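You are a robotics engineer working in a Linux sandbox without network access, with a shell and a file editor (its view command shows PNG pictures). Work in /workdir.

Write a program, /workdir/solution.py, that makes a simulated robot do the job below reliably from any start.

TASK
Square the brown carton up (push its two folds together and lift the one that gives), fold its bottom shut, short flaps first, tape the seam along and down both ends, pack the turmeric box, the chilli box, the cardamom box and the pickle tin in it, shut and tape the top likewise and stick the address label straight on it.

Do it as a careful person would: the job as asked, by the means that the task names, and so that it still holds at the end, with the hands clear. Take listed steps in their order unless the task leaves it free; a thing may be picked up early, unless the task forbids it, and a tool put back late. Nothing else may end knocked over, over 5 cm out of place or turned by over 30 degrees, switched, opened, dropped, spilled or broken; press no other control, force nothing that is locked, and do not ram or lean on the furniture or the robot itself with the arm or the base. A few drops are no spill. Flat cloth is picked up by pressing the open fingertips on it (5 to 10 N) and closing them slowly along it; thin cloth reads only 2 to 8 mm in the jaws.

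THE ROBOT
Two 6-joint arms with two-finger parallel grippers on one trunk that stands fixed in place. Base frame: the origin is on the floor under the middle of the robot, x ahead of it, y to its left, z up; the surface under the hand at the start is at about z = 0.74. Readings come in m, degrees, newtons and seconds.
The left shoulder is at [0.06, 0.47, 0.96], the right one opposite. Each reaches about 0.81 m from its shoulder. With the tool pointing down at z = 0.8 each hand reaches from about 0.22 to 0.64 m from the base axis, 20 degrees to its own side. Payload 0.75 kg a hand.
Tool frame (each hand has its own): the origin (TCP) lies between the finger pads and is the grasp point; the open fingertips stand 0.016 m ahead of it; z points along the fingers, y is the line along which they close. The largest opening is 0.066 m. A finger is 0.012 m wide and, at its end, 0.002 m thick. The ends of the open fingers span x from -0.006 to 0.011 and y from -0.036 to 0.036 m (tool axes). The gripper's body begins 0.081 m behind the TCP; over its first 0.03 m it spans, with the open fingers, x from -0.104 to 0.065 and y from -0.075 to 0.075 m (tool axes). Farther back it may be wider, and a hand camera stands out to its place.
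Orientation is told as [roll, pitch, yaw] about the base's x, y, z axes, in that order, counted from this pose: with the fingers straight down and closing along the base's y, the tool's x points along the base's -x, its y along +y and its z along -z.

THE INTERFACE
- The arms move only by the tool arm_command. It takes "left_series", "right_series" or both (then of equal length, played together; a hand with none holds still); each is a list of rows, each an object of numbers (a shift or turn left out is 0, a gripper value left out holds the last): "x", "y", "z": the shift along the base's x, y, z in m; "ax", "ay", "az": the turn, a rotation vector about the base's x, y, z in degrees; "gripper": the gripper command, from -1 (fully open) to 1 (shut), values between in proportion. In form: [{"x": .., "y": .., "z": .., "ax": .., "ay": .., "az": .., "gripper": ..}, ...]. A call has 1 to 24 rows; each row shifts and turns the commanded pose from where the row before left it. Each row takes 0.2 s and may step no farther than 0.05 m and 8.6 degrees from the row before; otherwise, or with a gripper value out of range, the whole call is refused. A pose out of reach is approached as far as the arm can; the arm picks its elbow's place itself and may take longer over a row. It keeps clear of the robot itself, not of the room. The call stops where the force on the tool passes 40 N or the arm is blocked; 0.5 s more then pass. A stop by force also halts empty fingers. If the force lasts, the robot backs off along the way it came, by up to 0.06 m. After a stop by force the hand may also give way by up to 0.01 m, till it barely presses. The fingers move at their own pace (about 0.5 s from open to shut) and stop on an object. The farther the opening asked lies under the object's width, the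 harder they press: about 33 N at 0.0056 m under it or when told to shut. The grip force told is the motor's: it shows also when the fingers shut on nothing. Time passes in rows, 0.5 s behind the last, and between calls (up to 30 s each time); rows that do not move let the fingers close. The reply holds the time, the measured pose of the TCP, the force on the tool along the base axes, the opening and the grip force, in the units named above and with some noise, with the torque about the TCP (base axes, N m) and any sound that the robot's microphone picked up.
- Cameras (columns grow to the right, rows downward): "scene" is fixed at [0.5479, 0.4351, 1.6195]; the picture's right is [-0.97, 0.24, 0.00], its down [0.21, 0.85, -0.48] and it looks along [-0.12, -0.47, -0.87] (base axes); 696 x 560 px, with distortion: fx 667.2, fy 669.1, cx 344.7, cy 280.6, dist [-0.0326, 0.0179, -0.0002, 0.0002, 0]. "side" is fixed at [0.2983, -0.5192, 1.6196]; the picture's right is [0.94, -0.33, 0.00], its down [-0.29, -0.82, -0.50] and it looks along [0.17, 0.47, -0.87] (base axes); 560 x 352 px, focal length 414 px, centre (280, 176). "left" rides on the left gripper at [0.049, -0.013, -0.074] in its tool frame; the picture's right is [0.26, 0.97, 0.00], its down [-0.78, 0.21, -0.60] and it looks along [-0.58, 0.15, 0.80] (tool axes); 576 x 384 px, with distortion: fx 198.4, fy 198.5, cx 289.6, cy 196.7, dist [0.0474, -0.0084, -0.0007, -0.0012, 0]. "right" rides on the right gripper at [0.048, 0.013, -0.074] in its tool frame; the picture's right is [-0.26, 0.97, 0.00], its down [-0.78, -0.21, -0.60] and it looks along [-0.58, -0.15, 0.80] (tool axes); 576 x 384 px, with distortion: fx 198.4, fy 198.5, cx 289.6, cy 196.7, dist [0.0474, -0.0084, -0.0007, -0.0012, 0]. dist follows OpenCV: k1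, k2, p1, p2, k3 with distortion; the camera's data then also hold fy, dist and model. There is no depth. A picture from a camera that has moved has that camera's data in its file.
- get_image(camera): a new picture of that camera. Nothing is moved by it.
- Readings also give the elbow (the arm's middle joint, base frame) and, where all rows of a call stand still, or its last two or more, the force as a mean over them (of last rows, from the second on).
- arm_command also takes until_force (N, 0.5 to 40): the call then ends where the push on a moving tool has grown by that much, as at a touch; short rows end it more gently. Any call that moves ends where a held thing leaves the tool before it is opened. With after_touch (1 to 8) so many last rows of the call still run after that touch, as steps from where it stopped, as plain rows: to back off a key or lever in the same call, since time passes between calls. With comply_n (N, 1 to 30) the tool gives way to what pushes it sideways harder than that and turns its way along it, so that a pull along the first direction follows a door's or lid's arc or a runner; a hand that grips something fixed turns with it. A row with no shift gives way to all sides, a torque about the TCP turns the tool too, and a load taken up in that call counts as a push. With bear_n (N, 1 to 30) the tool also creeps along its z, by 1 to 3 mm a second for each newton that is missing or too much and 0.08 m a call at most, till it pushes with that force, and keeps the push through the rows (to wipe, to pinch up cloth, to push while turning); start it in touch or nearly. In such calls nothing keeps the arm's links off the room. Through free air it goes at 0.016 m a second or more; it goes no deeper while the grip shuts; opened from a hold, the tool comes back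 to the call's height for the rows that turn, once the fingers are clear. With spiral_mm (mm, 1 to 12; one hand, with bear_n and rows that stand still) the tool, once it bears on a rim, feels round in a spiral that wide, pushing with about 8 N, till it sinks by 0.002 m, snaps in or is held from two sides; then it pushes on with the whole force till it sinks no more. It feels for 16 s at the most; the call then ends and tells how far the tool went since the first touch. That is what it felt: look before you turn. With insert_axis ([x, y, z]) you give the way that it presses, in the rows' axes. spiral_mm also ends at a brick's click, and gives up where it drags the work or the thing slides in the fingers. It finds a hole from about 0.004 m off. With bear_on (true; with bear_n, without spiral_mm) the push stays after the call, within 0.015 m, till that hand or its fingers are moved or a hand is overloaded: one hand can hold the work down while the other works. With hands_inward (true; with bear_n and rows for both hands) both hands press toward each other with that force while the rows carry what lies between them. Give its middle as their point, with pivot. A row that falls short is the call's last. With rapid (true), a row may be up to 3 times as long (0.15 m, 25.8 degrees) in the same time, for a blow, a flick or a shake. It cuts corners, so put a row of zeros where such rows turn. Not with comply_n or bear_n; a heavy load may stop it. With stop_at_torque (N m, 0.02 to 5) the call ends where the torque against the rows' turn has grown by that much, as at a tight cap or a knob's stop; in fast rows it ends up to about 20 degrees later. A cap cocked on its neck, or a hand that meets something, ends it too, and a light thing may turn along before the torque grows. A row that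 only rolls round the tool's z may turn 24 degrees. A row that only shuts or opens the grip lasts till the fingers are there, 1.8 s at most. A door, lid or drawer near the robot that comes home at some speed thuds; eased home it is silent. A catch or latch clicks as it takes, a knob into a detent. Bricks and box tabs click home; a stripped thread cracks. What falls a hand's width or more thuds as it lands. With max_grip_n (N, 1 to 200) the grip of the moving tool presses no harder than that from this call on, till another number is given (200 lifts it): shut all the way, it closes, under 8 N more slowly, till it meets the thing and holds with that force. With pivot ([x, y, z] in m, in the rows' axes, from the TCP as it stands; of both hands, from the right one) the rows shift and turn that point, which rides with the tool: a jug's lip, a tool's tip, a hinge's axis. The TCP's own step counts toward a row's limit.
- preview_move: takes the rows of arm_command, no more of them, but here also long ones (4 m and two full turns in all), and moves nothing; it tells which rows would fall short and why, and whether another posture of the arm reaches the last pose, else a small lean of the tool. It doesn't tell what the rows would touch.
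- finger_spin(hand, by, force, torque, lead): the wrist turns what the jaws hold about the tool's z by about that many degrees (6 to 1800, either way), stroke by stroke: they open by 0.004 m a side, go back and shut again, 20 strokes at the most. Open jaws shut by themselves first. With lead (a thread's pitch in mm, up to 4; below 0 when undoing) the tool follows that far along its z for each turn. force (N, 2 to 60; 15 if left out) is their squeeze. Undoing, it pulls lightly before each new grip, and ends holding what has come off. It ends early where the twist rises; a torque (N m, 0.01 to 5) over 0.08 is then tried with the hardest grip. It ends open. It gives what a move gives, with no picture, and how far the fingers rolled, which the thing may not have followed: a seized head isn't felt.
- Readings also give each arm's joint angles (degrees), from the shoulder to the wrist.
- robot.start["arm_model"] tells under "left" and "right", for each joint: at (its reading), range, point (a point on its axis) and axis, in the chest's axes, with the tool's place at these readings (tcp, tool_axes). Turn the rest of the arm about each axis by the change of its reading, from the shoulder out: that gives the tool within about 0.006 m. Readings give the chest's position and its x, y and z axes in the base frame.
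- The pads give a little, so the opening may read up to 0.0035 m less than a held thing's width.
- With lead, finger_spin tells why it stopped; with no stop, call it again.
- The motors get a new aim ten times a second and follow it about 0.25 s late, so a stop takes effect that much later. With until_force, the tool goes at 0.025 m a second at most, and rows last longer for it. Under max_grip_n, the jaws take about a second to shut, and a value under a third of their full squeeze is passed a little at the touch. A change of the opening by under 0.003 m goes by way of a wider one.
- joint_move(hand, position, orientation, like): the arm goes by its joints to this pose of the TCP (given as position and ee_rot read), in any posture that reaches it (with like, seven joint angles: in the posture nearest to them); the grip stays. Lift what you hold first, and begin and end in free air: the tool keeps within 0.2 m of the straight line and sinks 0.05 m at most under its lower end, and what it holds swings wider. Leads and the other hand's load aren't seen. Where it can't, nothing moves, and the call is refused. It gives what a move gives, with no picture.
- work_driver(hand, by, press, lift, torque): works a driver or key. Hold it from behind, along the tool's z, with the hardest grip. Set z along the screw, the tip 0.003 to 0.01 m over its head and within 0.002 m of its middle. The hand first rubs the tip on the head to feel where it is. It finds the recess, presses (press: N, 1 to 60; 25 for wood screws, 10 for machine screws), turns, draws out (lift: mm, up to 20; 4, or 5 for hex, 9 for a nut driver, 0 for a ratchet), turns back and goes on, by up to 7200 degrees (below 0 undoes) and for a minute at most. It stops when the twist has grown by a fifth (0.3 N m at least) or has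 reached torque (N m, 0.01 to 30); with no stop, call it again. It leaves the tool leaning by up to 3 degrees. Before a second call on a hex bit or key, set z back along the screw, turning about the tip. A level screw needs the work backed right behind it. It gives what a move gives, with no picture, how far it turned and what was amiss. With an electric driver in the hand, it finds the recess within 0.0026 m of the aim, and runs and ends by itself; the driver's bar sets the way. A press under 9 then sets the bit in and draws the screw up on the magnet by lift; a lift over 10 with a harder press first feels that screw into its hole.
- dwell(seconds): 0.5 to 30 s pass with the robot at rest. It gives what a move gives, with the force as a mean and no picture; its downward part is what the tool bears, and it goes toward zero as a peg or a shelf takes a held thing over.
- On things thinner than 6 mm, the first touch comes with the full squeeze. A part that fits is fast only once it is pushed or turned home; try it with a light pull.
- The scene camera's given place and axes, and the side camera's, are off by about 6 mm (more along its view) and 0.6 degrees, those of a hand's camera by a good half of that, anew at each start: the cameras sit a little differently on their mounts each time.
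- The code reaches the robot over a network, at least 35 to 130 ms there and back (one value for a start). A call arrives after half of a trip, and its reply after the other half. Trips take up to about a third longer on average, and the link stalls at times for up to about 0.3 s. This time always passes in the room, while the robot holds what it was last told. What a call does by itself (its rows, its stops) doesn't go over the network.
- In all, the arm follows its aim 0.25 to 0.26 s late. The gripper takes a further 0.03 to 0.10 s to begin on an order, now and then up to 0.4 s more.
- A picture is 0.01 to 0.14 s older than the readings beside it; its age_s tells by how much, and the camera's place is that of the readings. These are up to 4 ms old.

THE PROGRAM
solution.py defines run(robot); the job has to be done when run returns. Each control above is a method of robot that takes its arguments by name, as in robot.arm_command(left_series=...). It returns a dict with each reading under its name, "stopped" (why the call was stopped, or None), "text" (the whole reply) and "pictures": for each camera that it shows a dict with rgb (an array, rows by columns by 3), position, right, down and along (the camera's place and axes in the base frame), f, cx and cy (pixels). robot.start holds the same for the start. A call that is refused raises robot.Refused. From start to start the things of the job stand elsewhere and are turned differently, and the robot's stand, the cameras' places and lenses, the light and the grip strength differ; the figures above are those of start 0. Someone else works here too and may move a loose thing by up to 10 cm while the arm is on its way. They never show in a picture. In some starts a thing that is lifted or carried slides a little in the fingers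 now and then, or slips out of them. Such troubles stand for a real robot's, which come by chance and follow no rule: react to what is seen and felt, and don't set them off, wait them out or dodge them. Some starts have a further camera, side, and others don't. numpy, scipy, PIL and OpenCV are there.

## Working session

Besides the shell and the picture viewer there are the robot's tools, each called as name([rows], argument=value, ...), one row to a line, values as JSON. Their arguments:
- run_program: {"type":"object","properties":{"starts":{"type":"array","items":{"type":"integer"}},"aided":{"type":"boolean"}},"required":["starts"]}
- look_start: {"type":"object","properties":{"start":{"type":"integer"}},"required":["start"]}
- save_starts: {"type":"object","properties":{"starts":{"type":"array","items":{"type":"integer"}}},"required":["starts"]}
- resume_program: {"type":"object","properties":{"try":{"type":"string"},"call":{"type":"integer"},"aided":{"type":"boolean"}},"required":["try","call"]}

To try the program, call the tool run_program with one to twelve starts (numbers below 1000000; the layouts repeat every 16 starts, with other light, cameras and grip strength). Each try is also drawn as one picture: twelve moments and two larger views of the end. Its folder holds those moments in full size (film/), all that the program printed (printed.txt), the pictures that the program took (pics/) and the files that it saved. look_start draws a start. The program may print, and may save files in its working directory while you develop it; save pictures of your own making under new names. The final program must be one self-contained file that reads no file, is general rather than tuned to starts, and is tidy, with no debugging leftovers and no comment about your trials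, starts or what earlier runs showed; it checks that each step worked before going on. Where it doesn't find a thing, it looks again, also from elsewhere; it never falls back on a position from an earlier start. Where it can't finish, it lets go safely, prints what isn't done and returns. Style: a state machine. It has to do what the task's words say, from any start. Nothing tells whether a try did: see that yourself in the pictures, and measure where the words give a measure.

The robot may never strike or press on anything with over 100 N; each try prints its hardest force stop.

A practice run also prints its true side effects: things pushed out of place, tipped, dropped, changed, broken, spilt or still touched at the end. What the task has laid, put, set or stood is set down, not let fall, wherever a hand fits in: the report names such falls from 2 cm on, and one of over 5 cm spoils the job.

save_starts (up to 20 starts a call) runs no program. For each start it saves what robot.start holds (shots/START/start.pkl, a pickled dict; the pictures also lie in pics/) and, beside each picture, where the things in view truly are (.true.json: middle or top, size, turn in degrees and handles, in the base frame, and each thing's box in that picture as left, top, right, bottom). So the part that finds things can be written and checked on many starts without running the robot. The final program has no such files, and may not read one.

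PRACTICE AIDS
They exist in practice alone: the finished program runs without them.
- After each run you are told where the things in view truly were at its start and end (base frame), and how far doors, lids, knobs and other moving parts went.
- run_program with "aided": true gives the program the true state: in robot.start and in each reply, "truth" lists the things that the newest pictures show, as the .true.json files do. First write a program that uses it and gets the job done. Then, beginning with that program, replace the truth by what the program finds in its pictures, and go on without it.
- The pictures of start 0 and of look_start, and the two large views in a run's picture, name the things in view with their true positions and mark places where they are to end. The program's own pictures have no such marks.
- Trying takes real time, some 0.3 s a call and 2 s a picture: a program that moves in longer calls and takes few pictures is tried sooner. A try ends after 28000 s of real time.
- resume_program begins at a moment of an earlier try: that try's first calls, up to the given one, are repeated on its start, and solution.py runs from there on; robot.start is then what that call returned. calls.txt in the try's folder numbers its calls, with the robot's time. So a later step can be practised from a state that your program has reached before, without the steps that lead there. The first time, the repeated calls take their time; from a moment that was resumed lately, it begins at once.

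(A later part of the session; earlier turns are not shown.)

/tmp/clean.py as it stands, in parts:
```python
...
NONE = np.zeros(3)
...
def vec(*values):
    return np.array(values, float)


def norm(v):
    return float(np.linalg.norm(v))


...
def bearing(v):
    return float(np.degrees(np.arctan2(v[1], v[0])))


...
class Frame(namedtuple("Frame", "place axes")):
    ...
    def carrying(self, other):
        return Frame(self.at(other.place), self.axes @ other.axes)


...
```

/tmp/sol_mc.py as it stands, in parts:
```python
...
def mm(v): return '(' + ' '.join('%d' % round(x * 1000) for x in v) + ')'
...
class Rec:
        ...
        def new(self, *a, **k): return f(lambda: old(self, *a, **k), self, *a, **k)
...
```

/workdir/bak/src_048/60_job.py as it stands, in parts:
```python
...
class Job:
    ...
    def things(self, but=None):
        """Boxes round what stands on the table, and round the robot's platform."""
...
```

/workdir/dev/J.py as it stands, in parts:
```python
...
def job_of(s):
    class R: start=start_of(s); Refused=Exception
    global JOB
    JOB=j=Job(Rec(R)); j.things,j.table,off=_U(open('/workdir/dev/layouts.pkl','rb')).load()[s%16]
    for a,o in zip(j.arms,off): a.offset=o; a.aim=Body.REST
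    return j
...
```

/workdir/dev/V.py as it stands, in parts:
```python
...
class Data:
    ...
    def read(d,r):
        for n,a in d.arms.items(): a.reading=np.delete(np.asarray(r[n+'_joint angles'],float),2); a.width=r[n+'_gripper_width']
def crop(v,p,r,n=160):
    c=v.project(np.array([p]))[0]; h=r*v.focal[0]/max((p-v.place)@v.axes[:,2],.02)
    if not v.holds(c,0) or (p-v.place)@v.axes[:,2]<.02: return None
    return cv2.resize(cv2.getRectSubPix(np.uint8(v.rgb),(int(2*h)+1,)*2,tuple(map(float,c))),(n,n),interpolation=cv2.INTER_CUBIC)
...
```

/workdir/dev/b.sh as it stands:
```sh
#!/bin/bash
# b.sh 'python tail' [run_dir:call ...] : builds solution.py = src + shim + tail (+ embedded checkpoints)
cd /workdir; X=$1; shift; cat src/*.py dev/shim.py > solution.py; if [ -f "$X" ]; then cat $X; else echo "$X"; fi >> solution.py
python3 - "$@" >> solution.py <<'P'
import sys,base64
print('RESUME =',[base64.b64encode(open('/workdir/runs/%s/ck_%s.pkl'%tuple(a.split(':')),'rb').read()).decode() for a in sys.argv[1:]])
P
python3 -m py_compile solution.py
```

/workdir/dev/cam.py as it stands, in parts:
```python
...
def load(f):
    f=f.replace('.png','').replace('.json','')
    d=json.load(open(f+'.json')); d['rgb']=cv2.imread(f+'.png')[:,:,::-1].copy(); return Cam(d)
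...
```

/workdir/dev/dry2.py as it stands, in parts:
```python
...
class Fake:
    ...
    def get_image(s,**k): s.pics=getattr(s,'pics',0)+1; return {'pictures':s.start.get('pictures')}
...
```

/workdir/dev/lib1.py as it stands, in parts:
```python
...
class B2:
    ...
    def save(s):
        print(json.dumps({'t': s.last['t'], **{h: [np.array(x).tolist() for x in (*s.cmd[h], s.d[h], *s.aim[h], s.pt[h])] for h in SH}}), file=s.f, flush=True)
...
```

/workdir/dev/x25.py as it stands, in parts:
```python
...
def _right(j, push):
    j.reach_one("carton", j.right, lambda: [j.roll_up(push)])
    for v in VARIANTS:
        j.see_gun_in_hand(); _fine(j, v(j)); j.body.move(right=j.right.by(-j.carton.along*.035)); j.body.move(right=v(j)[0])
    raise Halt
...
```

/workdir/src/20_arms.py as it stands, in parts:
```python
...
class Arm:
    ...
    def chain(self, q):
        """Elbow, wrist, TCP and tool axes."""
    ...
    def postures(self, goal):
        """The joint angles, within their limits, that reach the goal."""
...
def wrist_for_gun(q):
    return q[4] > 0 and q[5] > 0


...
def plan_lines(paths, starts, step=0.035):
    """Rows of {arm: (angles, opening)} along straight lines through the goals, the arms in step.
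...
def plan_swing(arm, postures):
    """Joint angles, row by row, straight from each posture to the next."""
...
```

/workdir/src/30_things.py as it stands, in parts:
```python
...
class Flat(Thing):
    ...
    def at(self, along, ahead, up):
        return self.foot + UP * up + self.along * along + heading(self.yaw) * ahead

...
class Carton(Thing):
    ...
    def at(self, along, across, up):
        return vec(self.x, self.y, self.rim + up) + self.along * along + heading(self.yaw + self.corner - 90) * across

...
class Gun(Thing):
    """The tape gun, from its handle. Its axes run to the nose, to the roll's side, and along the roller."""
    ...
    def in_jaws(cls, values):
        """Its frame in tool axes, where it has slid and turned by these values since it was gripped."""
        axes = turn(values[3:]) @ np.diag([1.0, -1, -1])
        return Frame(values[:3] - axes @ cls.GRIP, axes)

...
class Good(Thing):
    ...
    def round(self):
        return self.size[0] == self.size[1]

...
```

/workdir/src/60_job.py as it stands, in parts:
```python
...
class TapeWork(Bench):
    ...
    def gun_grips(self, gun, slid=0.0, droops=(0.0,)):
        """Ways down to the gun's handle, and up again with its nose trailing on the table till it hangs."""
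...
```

View /workdir/runs/077_start104/film.png

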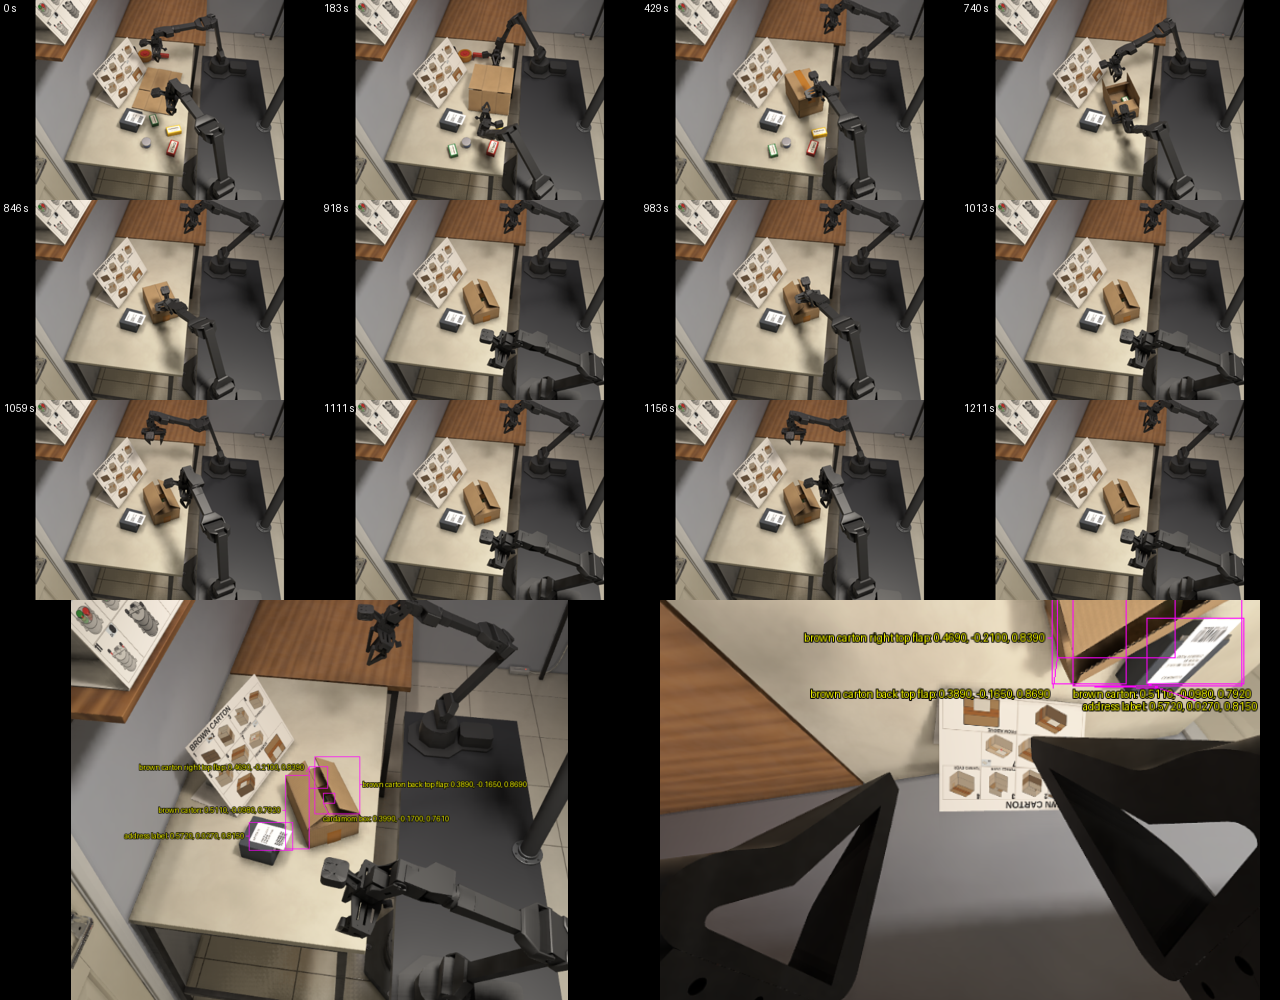

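View /workdir/runs/077_start103/film.png

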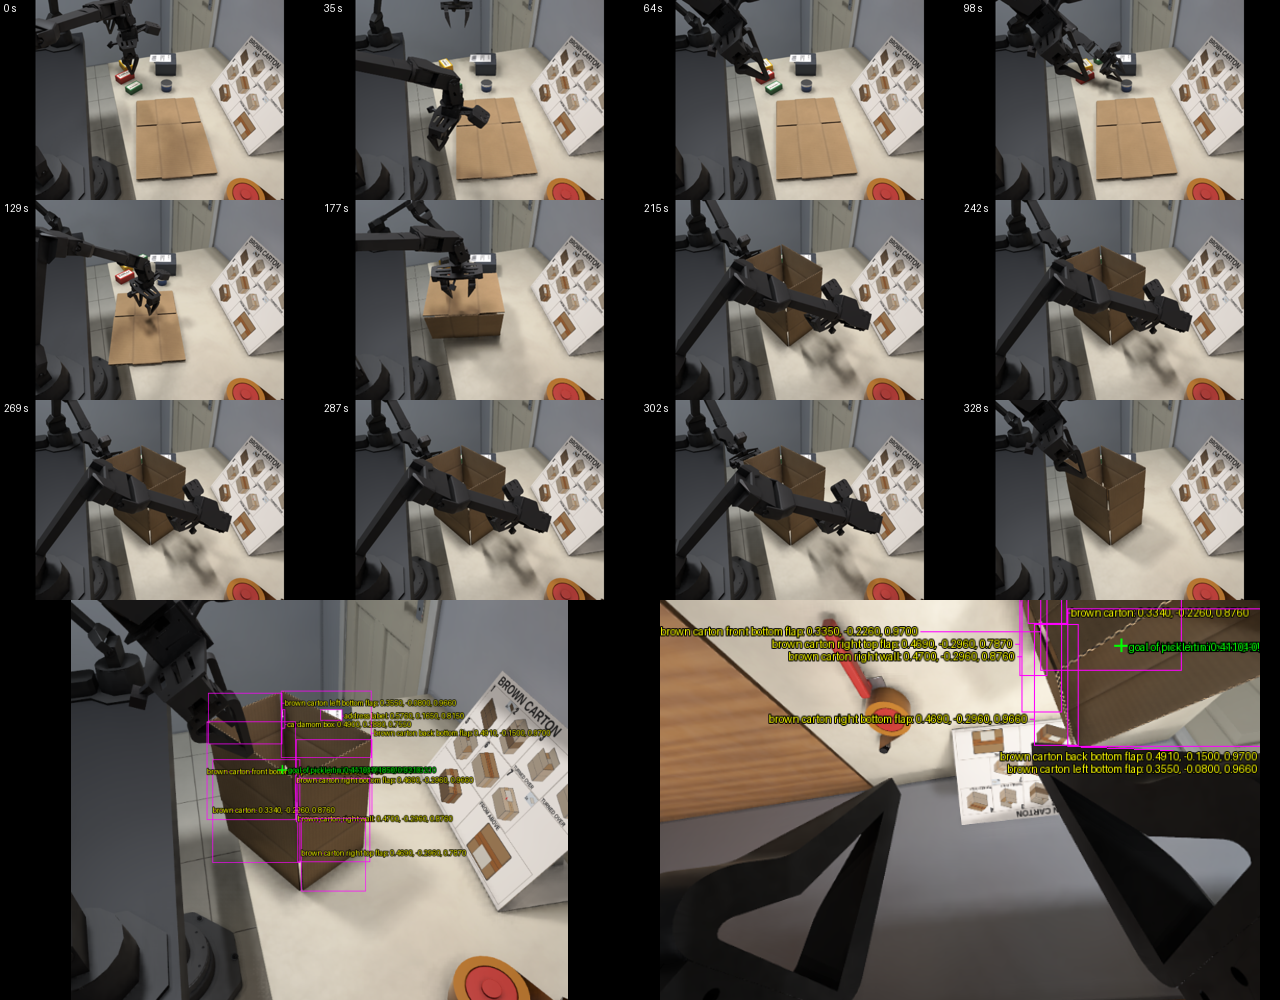

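```bash
cd /workdir && n=$(grep -n dwell runs/077_start104/calls.txt | head -1 | cut -d: -f1); sed -n "$((n-30)),$((n+3))p" runs/077_start104/calls.txt | tr '\n' ';'; echo; ls runs/077_start104/pics | grep png | awk -F_ -v n=$n '$1>n-30 && $1<n+14' | tr '\n' ' '; echo; echo; for r in 073 074 075; do for d in runs/${r}_*; do echo -n "$(basename $d): "; awk '/^== stand/{f=1} /^== shut/{exit} f&&/see .* carton/{l=$0} f&&/^== place_carton/{print l}' $d/log.txt | sed 's/.*Carton//' | cut -c1-44 | tr '\n' '|'; echo; done; done
```

```text
235 332.4 s arm_command;236 332.5 s get_image;237 332.6 s get_image;238 332.6 s get_image;239 332.7 s get_image;240 337.0 s arm_command;241 337.8 s arm_command;242 340.1 s arm_command;243 343.9 s arm_command;244 347.8 s arm_command;245 347.8 s get_image;246 347.9 s get_image;247 348.0 s get_image;248 348.0 s get_image;249 350.4 s arm_command;250 351.2 s arm_command;251 352.0 s arm_command;252 353.4 s arm_command;253 355.9 s arm_command;254 361.3 s arm_command;255 362.5 s arm_command;256 365.4 s arm_command;257 369.6 s arm_command;258 373.7 s arm_command;259 375.4 s arm_command;260 376.4 s arm_command;261 377.7 s joint_move;262 380.7 s arm_command;263 382.3 s arm_command;264 383.0 s arm_command;265 384.1 s dwell;266 385.4 s arm_command;267 386.6 s arm_command;268 387.6 s arm_command;
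236_left.png 237_right.png 238_scene.png 239_side.png 242_left.png 243_right.png 244_scene.png 245_side.png 247_left.png 248_right.png 249_scene.png 250_side.png 254_left.png 255_right.png 256_scene.png 257_side.png 262_left.png 263_right.png 264_scene.png 265_side.png 271_left.png 272_right.png 273_scene.png 274_side.png 

073_start60:  (409 -183) yaw 25.4 corner 91.6 flaps [0 -1|
073_start62:  (410 -182) yaw 24.5 corner 93.8 flaps [1 -1| (409 -192) yaw 27.9 corner 89.5 flaps [-1 -|
073_start63:  (409 -183) yaw 24.8 corner 92.3 flaps [0 -1|
073_start64:  (410 -182) yaw 25.2 corner 92.4 flaps [0 -1|
073_start65:  (417 -181) yaw 24.1 corner 93.6 flaps [1 -1| (413 -190) yaw 26.9 corner 90.6 flaps [0 -1|
073_start66:  (413 -188) yaw 25.6 corner 93.0 flaps [0 0 |
073_start67:  (410 -180) yaw 24.6 corner 92.6 flaps [1 -1|
073_start70:  (410 -181) yaw 25.4 corner 92.6 flaps [0 0 |
073_start72:  (407 -186) yaw 24.4 corner 93.2 flaps [-1 -|
073_start74:  (409 -183) yaw 24.6 corner 93.8 flaps [1 -1| (412 -191) yaw 26.3 corner 91.5 flaps [-1 -|
073_start75:  (410 -185) yaw 29.1 corner 89.0 flaps [0 -1|
073_start77:  (418 -185) yaw 26.9 corner 88.3 flaps [-1 -|
074_start76:  (408 -183) yaw 25.5 corner 92.0 flaps [0 0 |
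074_start78:  (408 -182) yaw 25.4 corner 91.8 flaps [1 -1|
074_start79:  (410 -185) yaw 24.5 corner 93.8 flaps [-1 0| (411 -188) yaw 27.3 corner 89.9 flaps [-1 1|
074_start80:  (408 -186) yaw 25.3 corner 93.8 flaps [0 -1| (409 -191) yaw 27.1 corner 89.8 flaps [-1 0|
074_start81:  (412 -183) yaw 24.9 corner 92.2 flaps [1 0 |
074_start82:  (416 -184) yaw 25.0 corner 92.7 flaps [-2 0|
074_start83:  (412 -184) yaw 25.3 corner 92.3 flaps [1 -1|
074_start84:  (428 -182) yaw 25.0 corner 93.0 flaps [0 0 |
074_start85:  (416 -182) yaw 25.2 corner 92.1 flaps [0 -1|
074_start86:  (411 -185) yaw 24.9 corner 93.6 flaps [0 -1| (412 -191) yaw 27.3 corner 89.7 flaps [-1 -|
074_start87:  (421 -181) yaw 26.5 corner 90.8 flaps [0 -1|
074_start88:  (407 -189) yaw 27.4 corner 90.8 flaps [-1 0|
075_start100:  (429 -185) yaw 24.8 corner 93.8 flaps [0 -1| (426 -189) yaw 26.2 corner 90.2 flaps [0 -1|
075_start89:  (411 -184) yaw 24.4 corner 92.8 flaps [-1 -|
075_start90:  (407 -181) yaw 24.8 corner 92.9 flaps [0 -1|
075_start91:  (409 -184) yaw 26.6 corner 91.6 flaps [0 -1|
075_start92:  (409 -179) yaw 25.0 corner 93.3 flaps [1 -1|
075_start93:  (419 -184) yaw 26.2 corner 92.3 flaps [0 -1|
075_start94:  (409 -186) yaw 26.5 corner 89.7 flaps [-1 0|
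075_start95:  (411 -183) yaw 25.3 corner 93.0 flaps [0 -1|
075_start96:  (410 -181) yaw 25.7 corner 91.7 flaps [1 -1|
075_start97:  (416 -182) yaw 24.4 corner 93.0 flaps [1 -1|
075_start98:  (411 -182) yaw 26.6 corner 90.4 flaps [1 -1|
075_start99:  (413 -185) yaw 24.7 corner 94.5 flaps [0 0 | (411 -190) yaw 26.6 corner 91.4 flaps [0 0 |
```

```bash
cd /workdir && ls runs/077_start104/pics | grep png | awk -F_ '$1>260 && $1<330' | tr '\n' ' '; sed -n 264,300p runs/077_start104/calls.txt | tr '\n' ';'; cat runs/077_start104/pics/273_scene.json | head -30
```

```text
262_left.png 263_right.png 264_scene.png 265_side.png 271_left.png 272_right.png 273_scene.png 274_side.png 299_left.png 300_right.png 301_scene.png 302_side.png 304_left.png 305_right.png 307_left.png 308_right.png 310_left.png 311_right.png 312_scene.png 313_side.png 315_scene.png 316_side.png 322_left.png 323_right.png 324_scene.png 325_side.png 264 383.0 s arm_command;265 384.1 s dwell;266 385.4 s arm_command;267 386.6 s arm_command;268 387.6 s arm_command;269 392.4 s arm_command;270 393.6 s arm_command;271 393.7 s get_image;272 393.7 s get_image;273 393.8 s get_image;274 393.9 s get_image;275 396.7 s arm_command;276 396.8 s get_image;277 396.8 s get_image;278 399.4 s arm_command;279 399.5 s get_image;280 399.6 s get_image;281 403.4 s arm_command;282 403.4 s get_image;283 403.5 s get_image;284 403.6 s get_image;285 403.7 s get_image;286 407.5 s arm_command;287 407.5 s get_image;288 407.6 s get_image;289 429.2 s arm_command;290 430.0 s arm_command;291 434.0 s arm_command;292 434.8 s arm_command;293 434.9 s get_image;294 434.9 s get_image;295 435.0 s get_image;296 435.1 s get_image;297 438.0 s arm_command;298 439.4 s joint_move;299 441.6 s arm_command;300 442.3 s arm_command;{"position": [0.2834, 0.9572, 2.1141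], "right": [-0.9902, -0.1395, 0.0], "down": [-0.1074, 0.7626, -0.6379], "along": [0.089, -0.6316, -0.7701], "f": 723.6, "cx": 344.7, "cy": 280.6, "fy": 725.6, "dist": [-0.0326, 0.0179, -0.0002, 0.0002, 0], "model": "radial", "age_s": 0.019}
```

```bash
cd /workdir && python3 -c "
from PIL import Image
d='runs/077_start104/pics/'
fs=['273_scene','301_scene','302_side','300_right','305_right','311_right']
W=Image.new('RGB',(1500,800))
for i,f in enumerate(fs):
    im=Image.open(d+f+'.png').convert('RGB'); im.thumbnail((500,400)); W.paste(im,(i%3*500,i//3*400))
W.save('v/a.png')"
```

```text
(no output)
```

View /workdir/v/a.png

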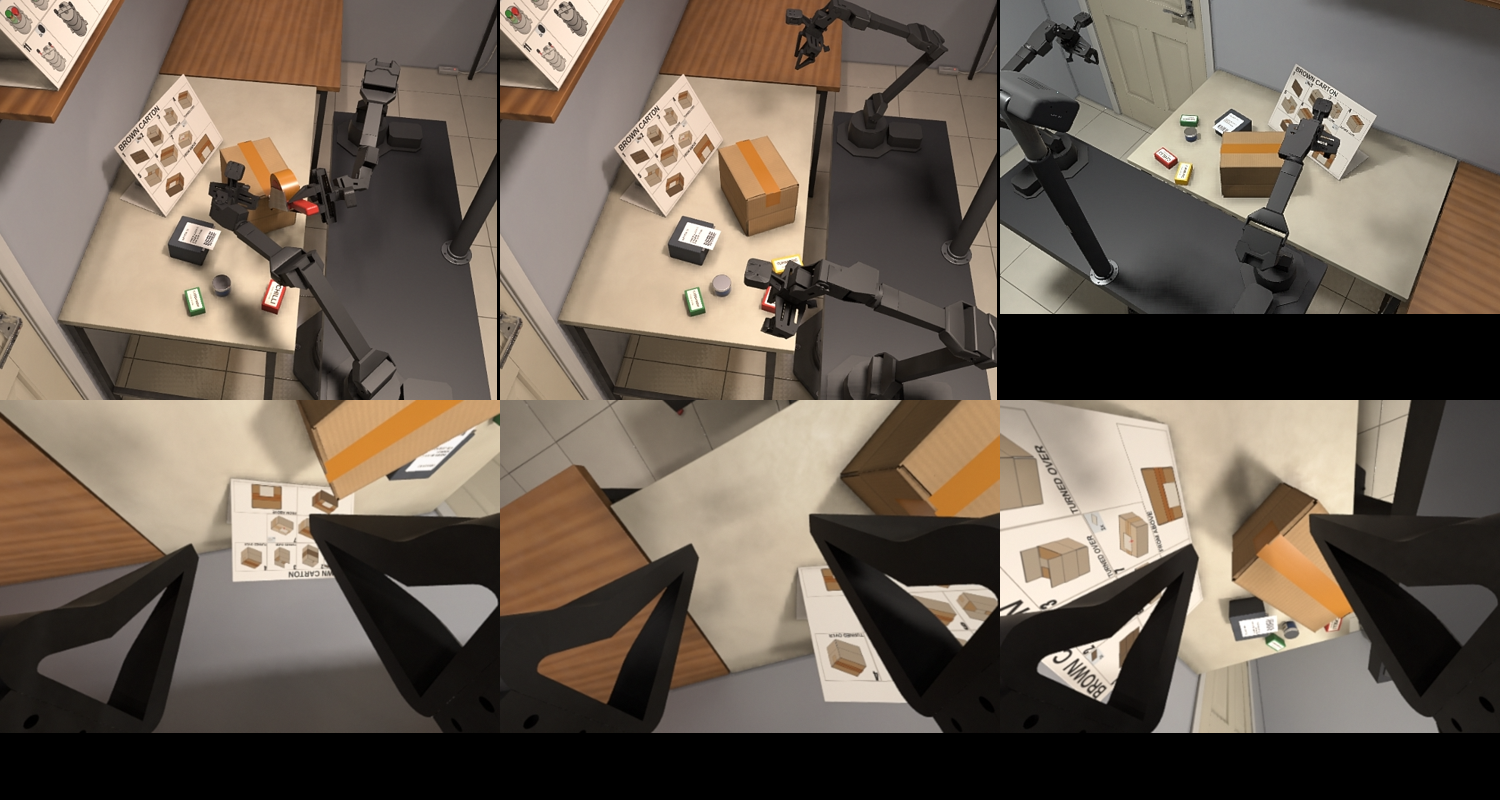

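```bash
cd /workdir && cat > dev/f2.py <<'E'
"""f2.py RUN : end views (bottom L/R, top L/R), packed carton and last film picture of clean runs -> v/a.png, v/b.png"""
import sys,glob,json,numpy as np
from PIL import Image,ImageDraw
runs=sorted(sum([glob.glob('/workdir/runs/%s*'%a) for a in sys.argv[1:]],[]))
rows=[]
for d in runs:
    P=[]
    for f in sorted(glob.glob(d+'/pics/*_left.json')):
        n=int(f.split('/')[-1].split('_')[0]); g='%s/pics/%03d_right.json'%(d,n+1)
        try: P.append((n,json.load(open(f)),json.load(open(g))))
        except OSError: pass
    ends=[(n,l['position'][2]) for n,l,r in P if abs(l['position'][2]-r['position'][2])<.03 and .36<np.linalg.norm(np.subtract(l['position'],r['position']))<.56
          and l['along'][1]<-.5 and r['along'][1]>.5 and l['along'][2]<-.15 and r['along'][2]<-.15 and r['position'][0]-l['position'][0]>.1]
    b=[n for n,z in ends if .99<z<1.06][-1:]; t=[n for n,z in ends if z<.98][-1:]
    ims=[]
    for s in (b,t):
        for k,h in ((0,'left'),(1,'right')):
            ims.append(Image.open('%s/pics/%03d_%s.png'%(d,s[0]+k,h)).convert('RGB').rotate(180).crop((90,120,490,384)).resize((250,165)) if s else Image.new('RGB',(250,165)))
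    last=sorted(glob.glob(d+'/pics/*_right.png'))[-1]
    ims.append(Image.open(last).convert('RGB').rotate(180).crop((90,120,490,384)).resize((250,165)))
    row=Image.new('RGB',(1250,165))
    for i,im in enumerate(ims): row.paste(im,(i*250,0))
    ImageDraw.Draw(row).text((2,2),d.split('start')[1],fill='cyan'); rows.append(row)
for name,part in (('a',rows[:6]),('b',rows[6:])):
    if part:
        W=Image.new('RGB',(1250,165*len(part)))
        for i,r in enumerate(part): W.paste(r,(0,165*i))
        W.save('/workdir/v/%s.png'%name)
E
python3 dev/f2.py 077
```

```text
(no output)
```

View /workdir/v/a.png

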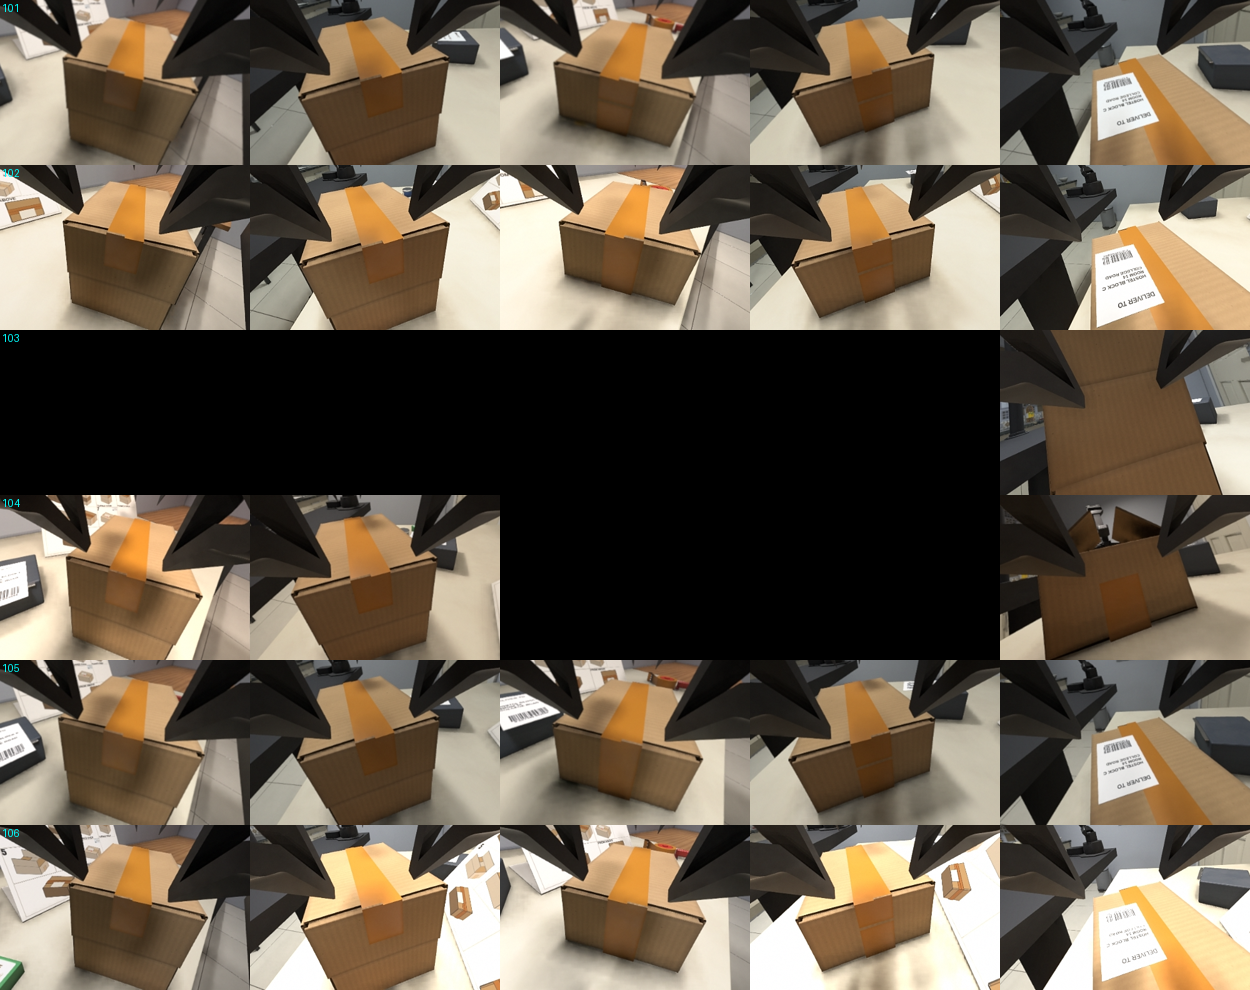

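View /workdir/v/b.png

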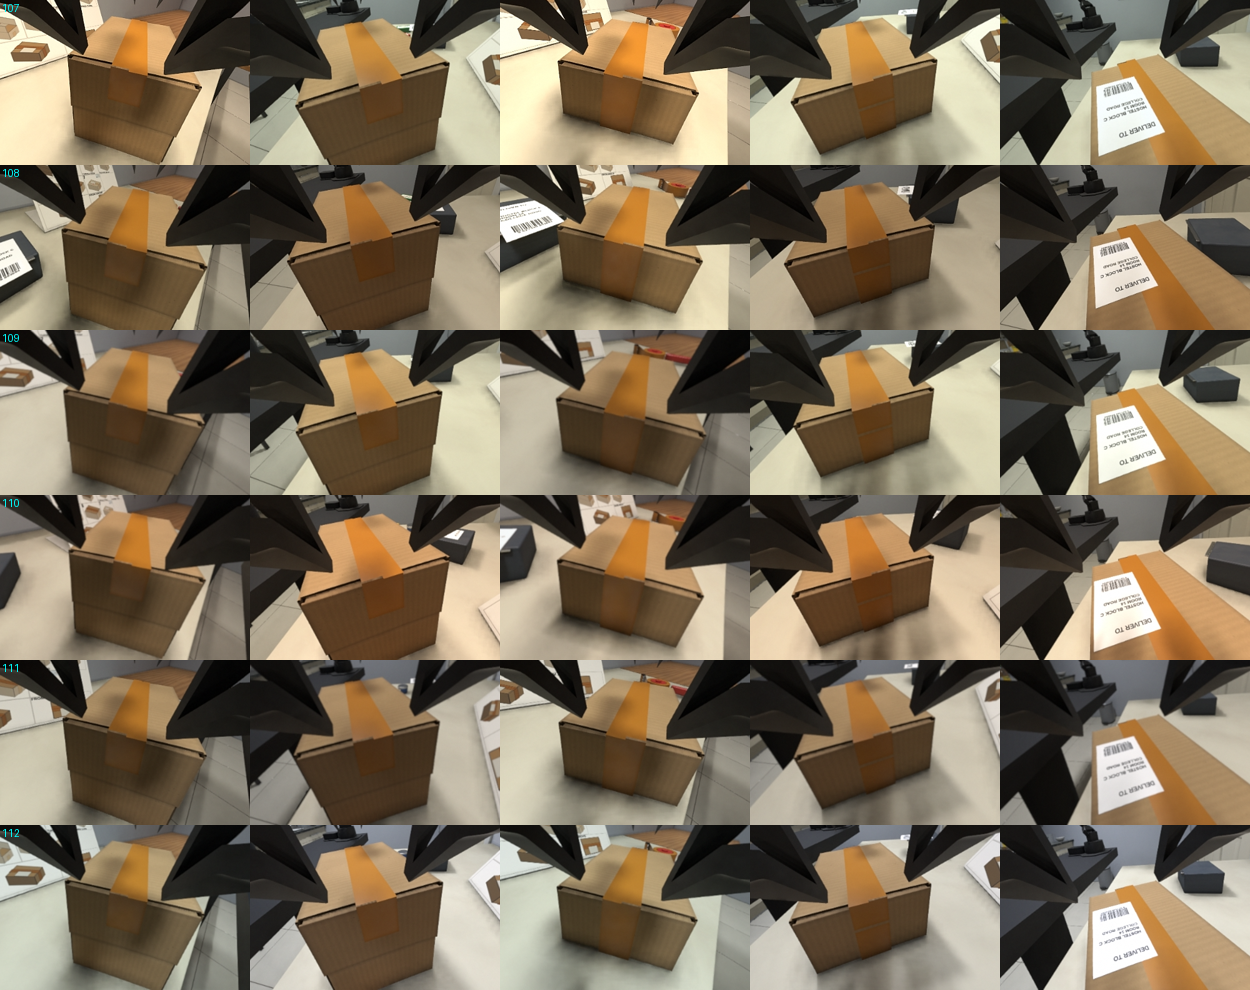

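```bash
cd /workdir
cat > solution.py <<'E'
from PIL import Image
def run(robot):
    print(robot.start["text"][:900])
    for i in range(16):
        r = robot.get_image(camera="scene")
        Image.fromarray(r["pictures"]["scene"]["rgb"]).save("w%02d.png" % i)
        print(r["t"], r["right_gripper_width"], r["right_position"], r.get("heard"))
E
```

```text
(no output)
```

resume_program(try="077_start104", call=263, aided=true)

```text
start 104: the program crashed; ended at 382 s after 1 calls; force stops 0; side effects: pa gun on the floor; picture: runs/078_start104/film.png
truly, at the start (base frame, m): brown carton middle [0.482, -0.207, 0.742], turned -96.0 degrees; turmeric box middle [0.327, 0.05, 0.757], turned -159.0 degrees; brown carton inside top [0.438, -0.202, 0.828], turned -96.0 degrees; chilli box middle [0.321, 0.176, 0.757], turned 78.0 degrees; cardamom box middle [0.462, -0.011, 0.755], turned 115.0 degrees; pickle tin middle [0.481, 0.164, 0.761], turned 77.0 degrees; address label middle [0.572, 0.027, 0.815], turned -100.0 degrees; brown carton back wall middle [0.463, -0.376, 0.752], turned to 178.0 degrees (shut 90.0, open 0.0); brown carton back top flap middle [0.556, -0.387, 0.752], turned to -0.1 degrees (shut 90.0, open 0.0); brown carton back bottom flap middle [0.37, -0.366, 0.752], turned to 0.0 degrees (shut 90.0, open 0.0); brown carton front top flap middle [0.575, -0.218, 0.742], turned to 0.0 degrees (shut 90.0, open 0.0); brown carton left wall middle [0.486, -0.172, 0.749], turned to 2.0 degrees (shut 90.0, open 0.0); carton leaflet middle [0.743, -0.314, 0.873], turned -108.0 degrees; brown carton front bottom flap middle [0.389, -0.197, 0.742], turned to 0.0 degrees (shut 90.0, open 0.0); brown carton left top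 flap middle [0.575, -0.182, 0.749], turned to 0.0 degrees (shut 90.0, open 0.0); brown carton left bottom flap middle [0.397, -0.162, 0.749], turned to 0.0 degrees (shut 90.0, open 0.0)
truly, at the end (base frame, m): brown carton middle [0.343, -0.23, 0.876], turned -59.0 degrees; turmeric box middle [0.292, 0.064, 0.757], turned -159.0 degrees; brown carton inside top [0.418, -0.186, 0.921], turned -59.0 degrees; chilli box middle [0.321, 0.176, 0.757], turned 78.0 degrees; cardamom box middle [0.552, 0.224, 0.755], turned 115.0 degrees; pickle tin middle [0.481, 0.164, 0.761], turned 77.0 degrees; address label middle [0.572, 0.027, 0.815], turned -100.0 degrees; red tape gun middle [0.209, -0.55, 0.758], turned 81.0 degrees; brown carton front bottom flap middle [0.381, -0.208, 0.927], turned to 90.2 degrees (shut 90.0, open 0.0)
truly, parts that move: brown carton back wall turns from 90 (shut) to 0 (open) degrees: 178 at the start, 45 to 178 on the way, 91.7 at the end; brown carton back top flap turns from 90 (shut) to 0 (open) degrees: -0.1 at the start, -0.2 to 1.8 on the way, 0.4 at the end; brown carton back bottom flap turns from 90 (shut) to 0 (open) degrees: 0 at the start, 0 to 90.3 on the way, 90.3 at the end; brown carton front top flap turns from 90 (shut) to 0 (open) degrees: 0 at the start, -0.8 to 2.5 on the way, 0.4 at the end; brown carton left wall turns from 90 (shut) to 0 (open) degrees: 2 at the start, 2 to 135 on the way, 88.3 at the end; brown carton front bottom flap turns from 90 (shut) to 0 (open) degrees: 0 at the start, 0 to 90.3 on the way, 90.2 at the end; brown carton left top flap turns from 90 (shut) to 0 (open) degrees: 0 at the start, 0 to 0 on the way, 0 at the end; brown carton left bottom flap turns from 90 (shut) to 0 (open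) degrees: 0 at the start, 0 to 94.8 on the way, 90 at the end
t: 382.3
left_position: [0.3156, 0.4472, 1.1836]
left_ee_rot: [0.8, -29.7, -6.1]
left_ft_force: [2.3, -0.5, 1.8]
left_torque: [0.03, -0.04, -0.08]
left_gripper_width: 0.0099
left_finger_force: 0.1
left_joint angles: [5.4, -34.2, 0.0, 101.5, -0.5, 83.0, -0.6]
left_elbow: [-0.0594, 0.4816, 1.2426]
right_position: [0.4437, -0.6501, 1.0003]
right_ee_rot: [-4.9, -79.0, -121.7]
right_ft_force: [1.9, -1.4, 1.9]
right_torque: [0.03, 0.02, 0.14]
right_gripper_width: 0.0
right_finger_force: 23.1
right_joint angles: [-2.6, 37.1, 0.0, 77.5, -63.7, 114.9, 122.9]
right_elbow: [0.2885, -0.4823, 1.1618]
right joints allow a turn about the tool's z of: [50.0, -290.0]
chest position: [-0.0001, -0.0001, 0.96]
chest axes: [[1.0, 0.0, 0.0001], [0.0, 1.0, 0.0], [-0.0001, 0.0, 1.0]]
heard: thud
Traceback (most recent call last):
  File "solution.py", line 7, in run
    print(r["t"], r["right_gripper_width"], r["right_position"], r.get("heard"))
          ~^^^^^
KeyError: 't'
```

```bash
cd /workdir && dev/b.sh /tmp/std.txt && cat > /tmp/q.py <<'E'
exec(open('/workdir/dev/J.py').read())
j=job_of(8); a=j.right; a.offset*=0; g=j.things['gun']; a.point=NONE
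path=next(j.gun_grips(g)); q=[p for p in a.postures(path[0]) if wrist_for_gun(p)][0]
rows=[r[a][0] for r in plan_lines({a:path},{a:q},.02)]
def show(q,t):
    F=Frame(*a.chain(q)[2:]).carrying(Gun.in_jaws(np.zeros(6)))
    print(t,np.round(q),'hub',mm(F.at(Gun.HUB)),'nose h %d'%(1000*(F.at(Gun.ROLLER)[2]-.752)),'roll side %d'%bearing(F.axes[:,1]),'lean',mm((F.at(vec(.115,.012,0))-F.at(Gun.ROLLER))[:2]),'wrist',mm(a.chain(q)[1]))
for q in rows[::3]+rows[-1:]: show(q,'lift')
for q in plan_swing(a,[rows[-1],j.HANGING[0]])[::2]: show(q,'s0')
for q in plan_swing(a,list(j.HANGING))[::2]: show(q,'s1')
E
python3 /tmp/q.py; cat dev/x28.py; grep -h "leaflet" shots/*/pics/*.true.json >/dev/null; python3 - <<'E'
import json,glob
for s in range(16):
    for f in glob.glob('/workdir/shots/%d/pics/*.true.json'%s)+glob.glob('/workdir/shots/%d/pics/*.true.json'%(s+16)):
        d=json.load(open(f)); d=d if isinstance(d,list) else d.get('things',d)
        L=[t for t in d if 'leaflet' in t['name']]
        if L: print(s,{k:v for k,v in L[0].items() if k not in('box','name')}); break
E
```

```text
lift [-20.  42.  70.  -1.  72. 162.] hub (623 -622 835) nose h 75 roll side 88 lean (-119 48) wrist (552 -646 1033)
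lift [-20.  47.  72.  -1.  65. 163.] hub (623 -622 782) nose h 23 roll side 88 lean (-119 48) wrist (552 -646 980)
lift [-19.  48.  67.  -4.  76. 161.] hub (606 -618 780) nose h 6 roll side 90 lean (-119 43) wrist (565 -645 986)
lift [-18.  49.  61. -10.  92. 157.] hub (577 -611 802) nose h 7 roll side 96 lean (-115 31) wrist (582 -636 1012)
lift [-15.  49.  58. -18. 104. 150.] hub (542 -602 821) nose h 7 roll side 105 lean (-106 18) wrist (592 -615 1026)
lift [-12.  46.  62. -29. 110. 142.] hub (502 -596 836) nose h 7 roll side 115 lean (-92 6) wrist (591 -582 1028)
lift [ -8.  45.  67. -41. 112. 135.] hub (473 -596 848) nose h 6 roll side 127 lean (-75 -1) wrist (588 -541 1017)
lift [ -3.  43.  75. -55. 110. 131.] hub (451 -604 855) nose h 4 roll side 140 lean (-59 0) wrist (571 -500 995)
lift [ -2.  38.  78. -61. 112. 126.] hub (444 -609 897) nose h 44 roll side 144 lean (-53 2) wrist (562 -488 1025)
lift [ -2.  37.  77. -62. 113. 124.] hub (444 -609 917) nose h 64 roll side 144 lean (-53 2) wrist (562 -488 1045)
s0 [ -0.  34.  77. -67. 111. 119.] hub (453 -611 946) nose h 93 roll side 150 lean (-52 0) wrist (558 -474 1068)
s0 [  3.  29.  76. -78. 108. 109.] hub (466 -611 1008) nose h 153 roll side 161 lean (-48 1) wrist (547 -446 1114)
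s0 [  6.  24.  76. -88. 105. 100.] hub (472 -608 1076) nose h 220 roll side 170 lean (-43 8) wrist (529 -421 1158)
s1 [  6.  22.  78. -87.  98.  99.] hub (485 -614 1078) nose h 220 roll side 177 lean (-42 -1) wrist (520 -424 1165)
s1 [  5.  18.  82. -86.  82.  96.] hub (510 -619 1080) nose h 222 roll side -167 lean (-36 -18) wrist (501 -431 1179)
s1 [  4.  13.  86. -85.  68.  94.] hub (533 -613 1083) nose h 225 roll side -153 lean (-27 -32) wrist (481 -438 1191)
s1 [  4.   9.  90. -84.  52.  91.] hub (552 -597 1086) nose h 230 roll side -139 lean (-17 -42) wrist (461 -444 1201)
s1 [  3.   4.  94. -83.  38.  89.] hub (565 -572 1091) nose h 236 roll side -124 lean (-6 -49) wrist (439 -450 1210)
s1 [  2.   0.  98. -82.  22.  87.] hub (571 -539 1099) nose h 245 roll side -110 lean (5 -51) wrist (417 -455 1217)
s1 [  2.  -4. 102. -81.   8.  84.] hub (569 -501 1109) nose h 256 roll side -96 lean (13 -51) wrist (395 -460 1223)
s1 [  1.  -8. 106. -80.  -8.  82.] hub (556 -460 1121) nose h 269 roll side -81 lean (20 -48) wrist (372 -465 1226)
s1 [  0. -13. 110. -79. -22.  79.] hub (533 -417 1136) nose h 282 roll side -67 lean (23 -44) wrist (349 -468 1228)
STOP = lambda j,n,k: (n=='recover' and k>11) or j.body.time>1900 or (n=='tape' and k>6)
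import sys as _sys
_play0 = Body.play; _DROPPED = set(); _J = []
_tape0 = TapeWork.take_gun
def _tg(j): _J[:] = [j]; return _tape0(j)
TapeWork.take_gun = _tg
def _play1(b, rows, **o):
    if _J and type(b.right.held) is Gun and b.right in rows[0] and len(rows) > 2:
        j = _J[0]; seed = int(abs(b.robot.start['left_position'][0]) * 10000) + 3 * j.done
        phase, part = np.random.RandomState(seed).randint(6), np.random.RandomState(seed).uniform(.3, 1)
        f, names = _sys._getframe(), []
        while f: names.append(f.f_code.co_name); f = f.f_back
        sw = 'swing' in names; q5 = b.right.aim[4]
        now = (0 if 'take_gun' in names and not sw else 1 if 'take_gun' in names else 2 if 'tape_right_end' in names and sw else
               3 if 'put_gun_back' in names and sw and q5 < -40 else 4 if 'put_gun_back' in names and sw and q5 < 0 else 5 if 'put_gun_back' in names and sw and q5 > 90 else -1)
        if not j.carton.upright or phase < 3: pass
        else: phase -= 3
        if now == phase and j.done not in _DROPPED and 'DRY' not in globals():
            _DROPPED.add(j.done); n = max(1, int(len(rows) * part)); _play0(b, rows[:n]); q = rows[n - 1][b.right][0]
            log('  !! forced drop', phase, n, len(rows), mm(b.right.hand.place)); print('forced drop', phase, n, len(rows))
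            _play0(b, [{b.right: (q, w)} for w in (.03, .03, .03, .03)]); _play0(b, [{b.right: (q, 0.0)}] * 2); b.start_afresh(b.right)
            return False
    return _play0(b, rows, **o)
Body.play = _play1
10 {'centre': [0.701, -0.217, 0.873], 'size': [0.42, 0.193, 0.265], 'yaw': -88.0, 'tilt': 0, 'foot_top_z': [0.74, 1.005]}
```

```bash
cd /workdir && for d in runs/074_* runs/075_start93 runs/073_start66; do echo "$(basename $d) $(grep -h '^  table' $d/log.txt | cut -c1-24) :: $(tail -1 $d/printed.txt | cut -c1-50)"; grep "forced drop\|held thing left\|^    gun \|gun FallenGun" $d/log.txt | awk '/forced drop|held thing/{printf "   %s", substr($0,1,60); f=1; next} f{print " -> " substr($0,1,90); f=0} END{if(f)print ""}'; done
```

```text
074_start76   table (737 244 277) [a :: The job is done.
     !! forced drop 0 11 19 (449 -685 901)     !! forced drop 0 15 19 (452 -682 923)
074_start78   table (740 252 329) [a :: Not done: shut and tape the top; stick the label o
     !! forced drop 1 4 5 (498 -635 1119)
074_start79   table (741 296 433) [a :: The job is done.
     !! forced drop 2 13 15 (592 -491 932)     !! forced drop 2 5 10 (592 -380 1041)
074_start80   table (739 256 431) [a :: halted
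     !! forced drop 0 11 20 (453 -549 899)     !! forced drop 2 4 11 (571 -373 1087)
074_start81   table (739 300 332) [a :: The job is done.
     !! forced drop 2 5 11 (585 -383 1059)
074_start82   table (739 300 330) [a :: Not done: shut and tape the bottom; pack the goods
     !! forced drop 3 9 18 (469 -137 1321)
074_start83   table (741 252 475) [a :: The job is done.
     !! forced drop 2 5 10 (587 -395 1044)
074_start84   table (739 348 381) [a :: halted
     !! forced drop 5 4 5 (461 -640 1030)     !! forced drop 1 4 5 (501 -627 1126)
074_start85   table (739 300 329) [a :: The job is done.
     !! forced drop 0 19 21 (454 -638 962)     !! forced drop 2 7 10 (598 -409 970)
074_start86   table (740 296 483) [a :: The job is done.
     !! arm_command 53 90.0 stopped in row 4 (left hand): the h     !! arm_command 88 141.3 stopped in row 3 (left hand): the      !! arm_command 124 196.3 stopped in row 4 (left hand): the     !! forced drop 3 7 18 (444 -109 1316)     !! forced drop 0 7 21 (452 -530 852)
074_start87   table (740 304 331) [a :: Not done: shut and tape the bottom; pack the goods
     !! forced drop 3 9 16 (473 -161 1304)
074_start88   table (742 244 327) [a :: The job is done.
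     !! forced drop 3 8 16 (453 -133 1304)     !! forced drop 2 6 10 (597 -394 1007)     !! arm_command 644 931.5 stopped in row 1 (right hand): th
075_start93   table (741 304 432) [a :: The job is done.
     !! arm_command 544 790.6 stopped in row 9 (right hand): th
073_start66   table (740 300 331) [a :: halted
     !! arm_command 195 289.6 stopped in row 16 (right hand): t
```

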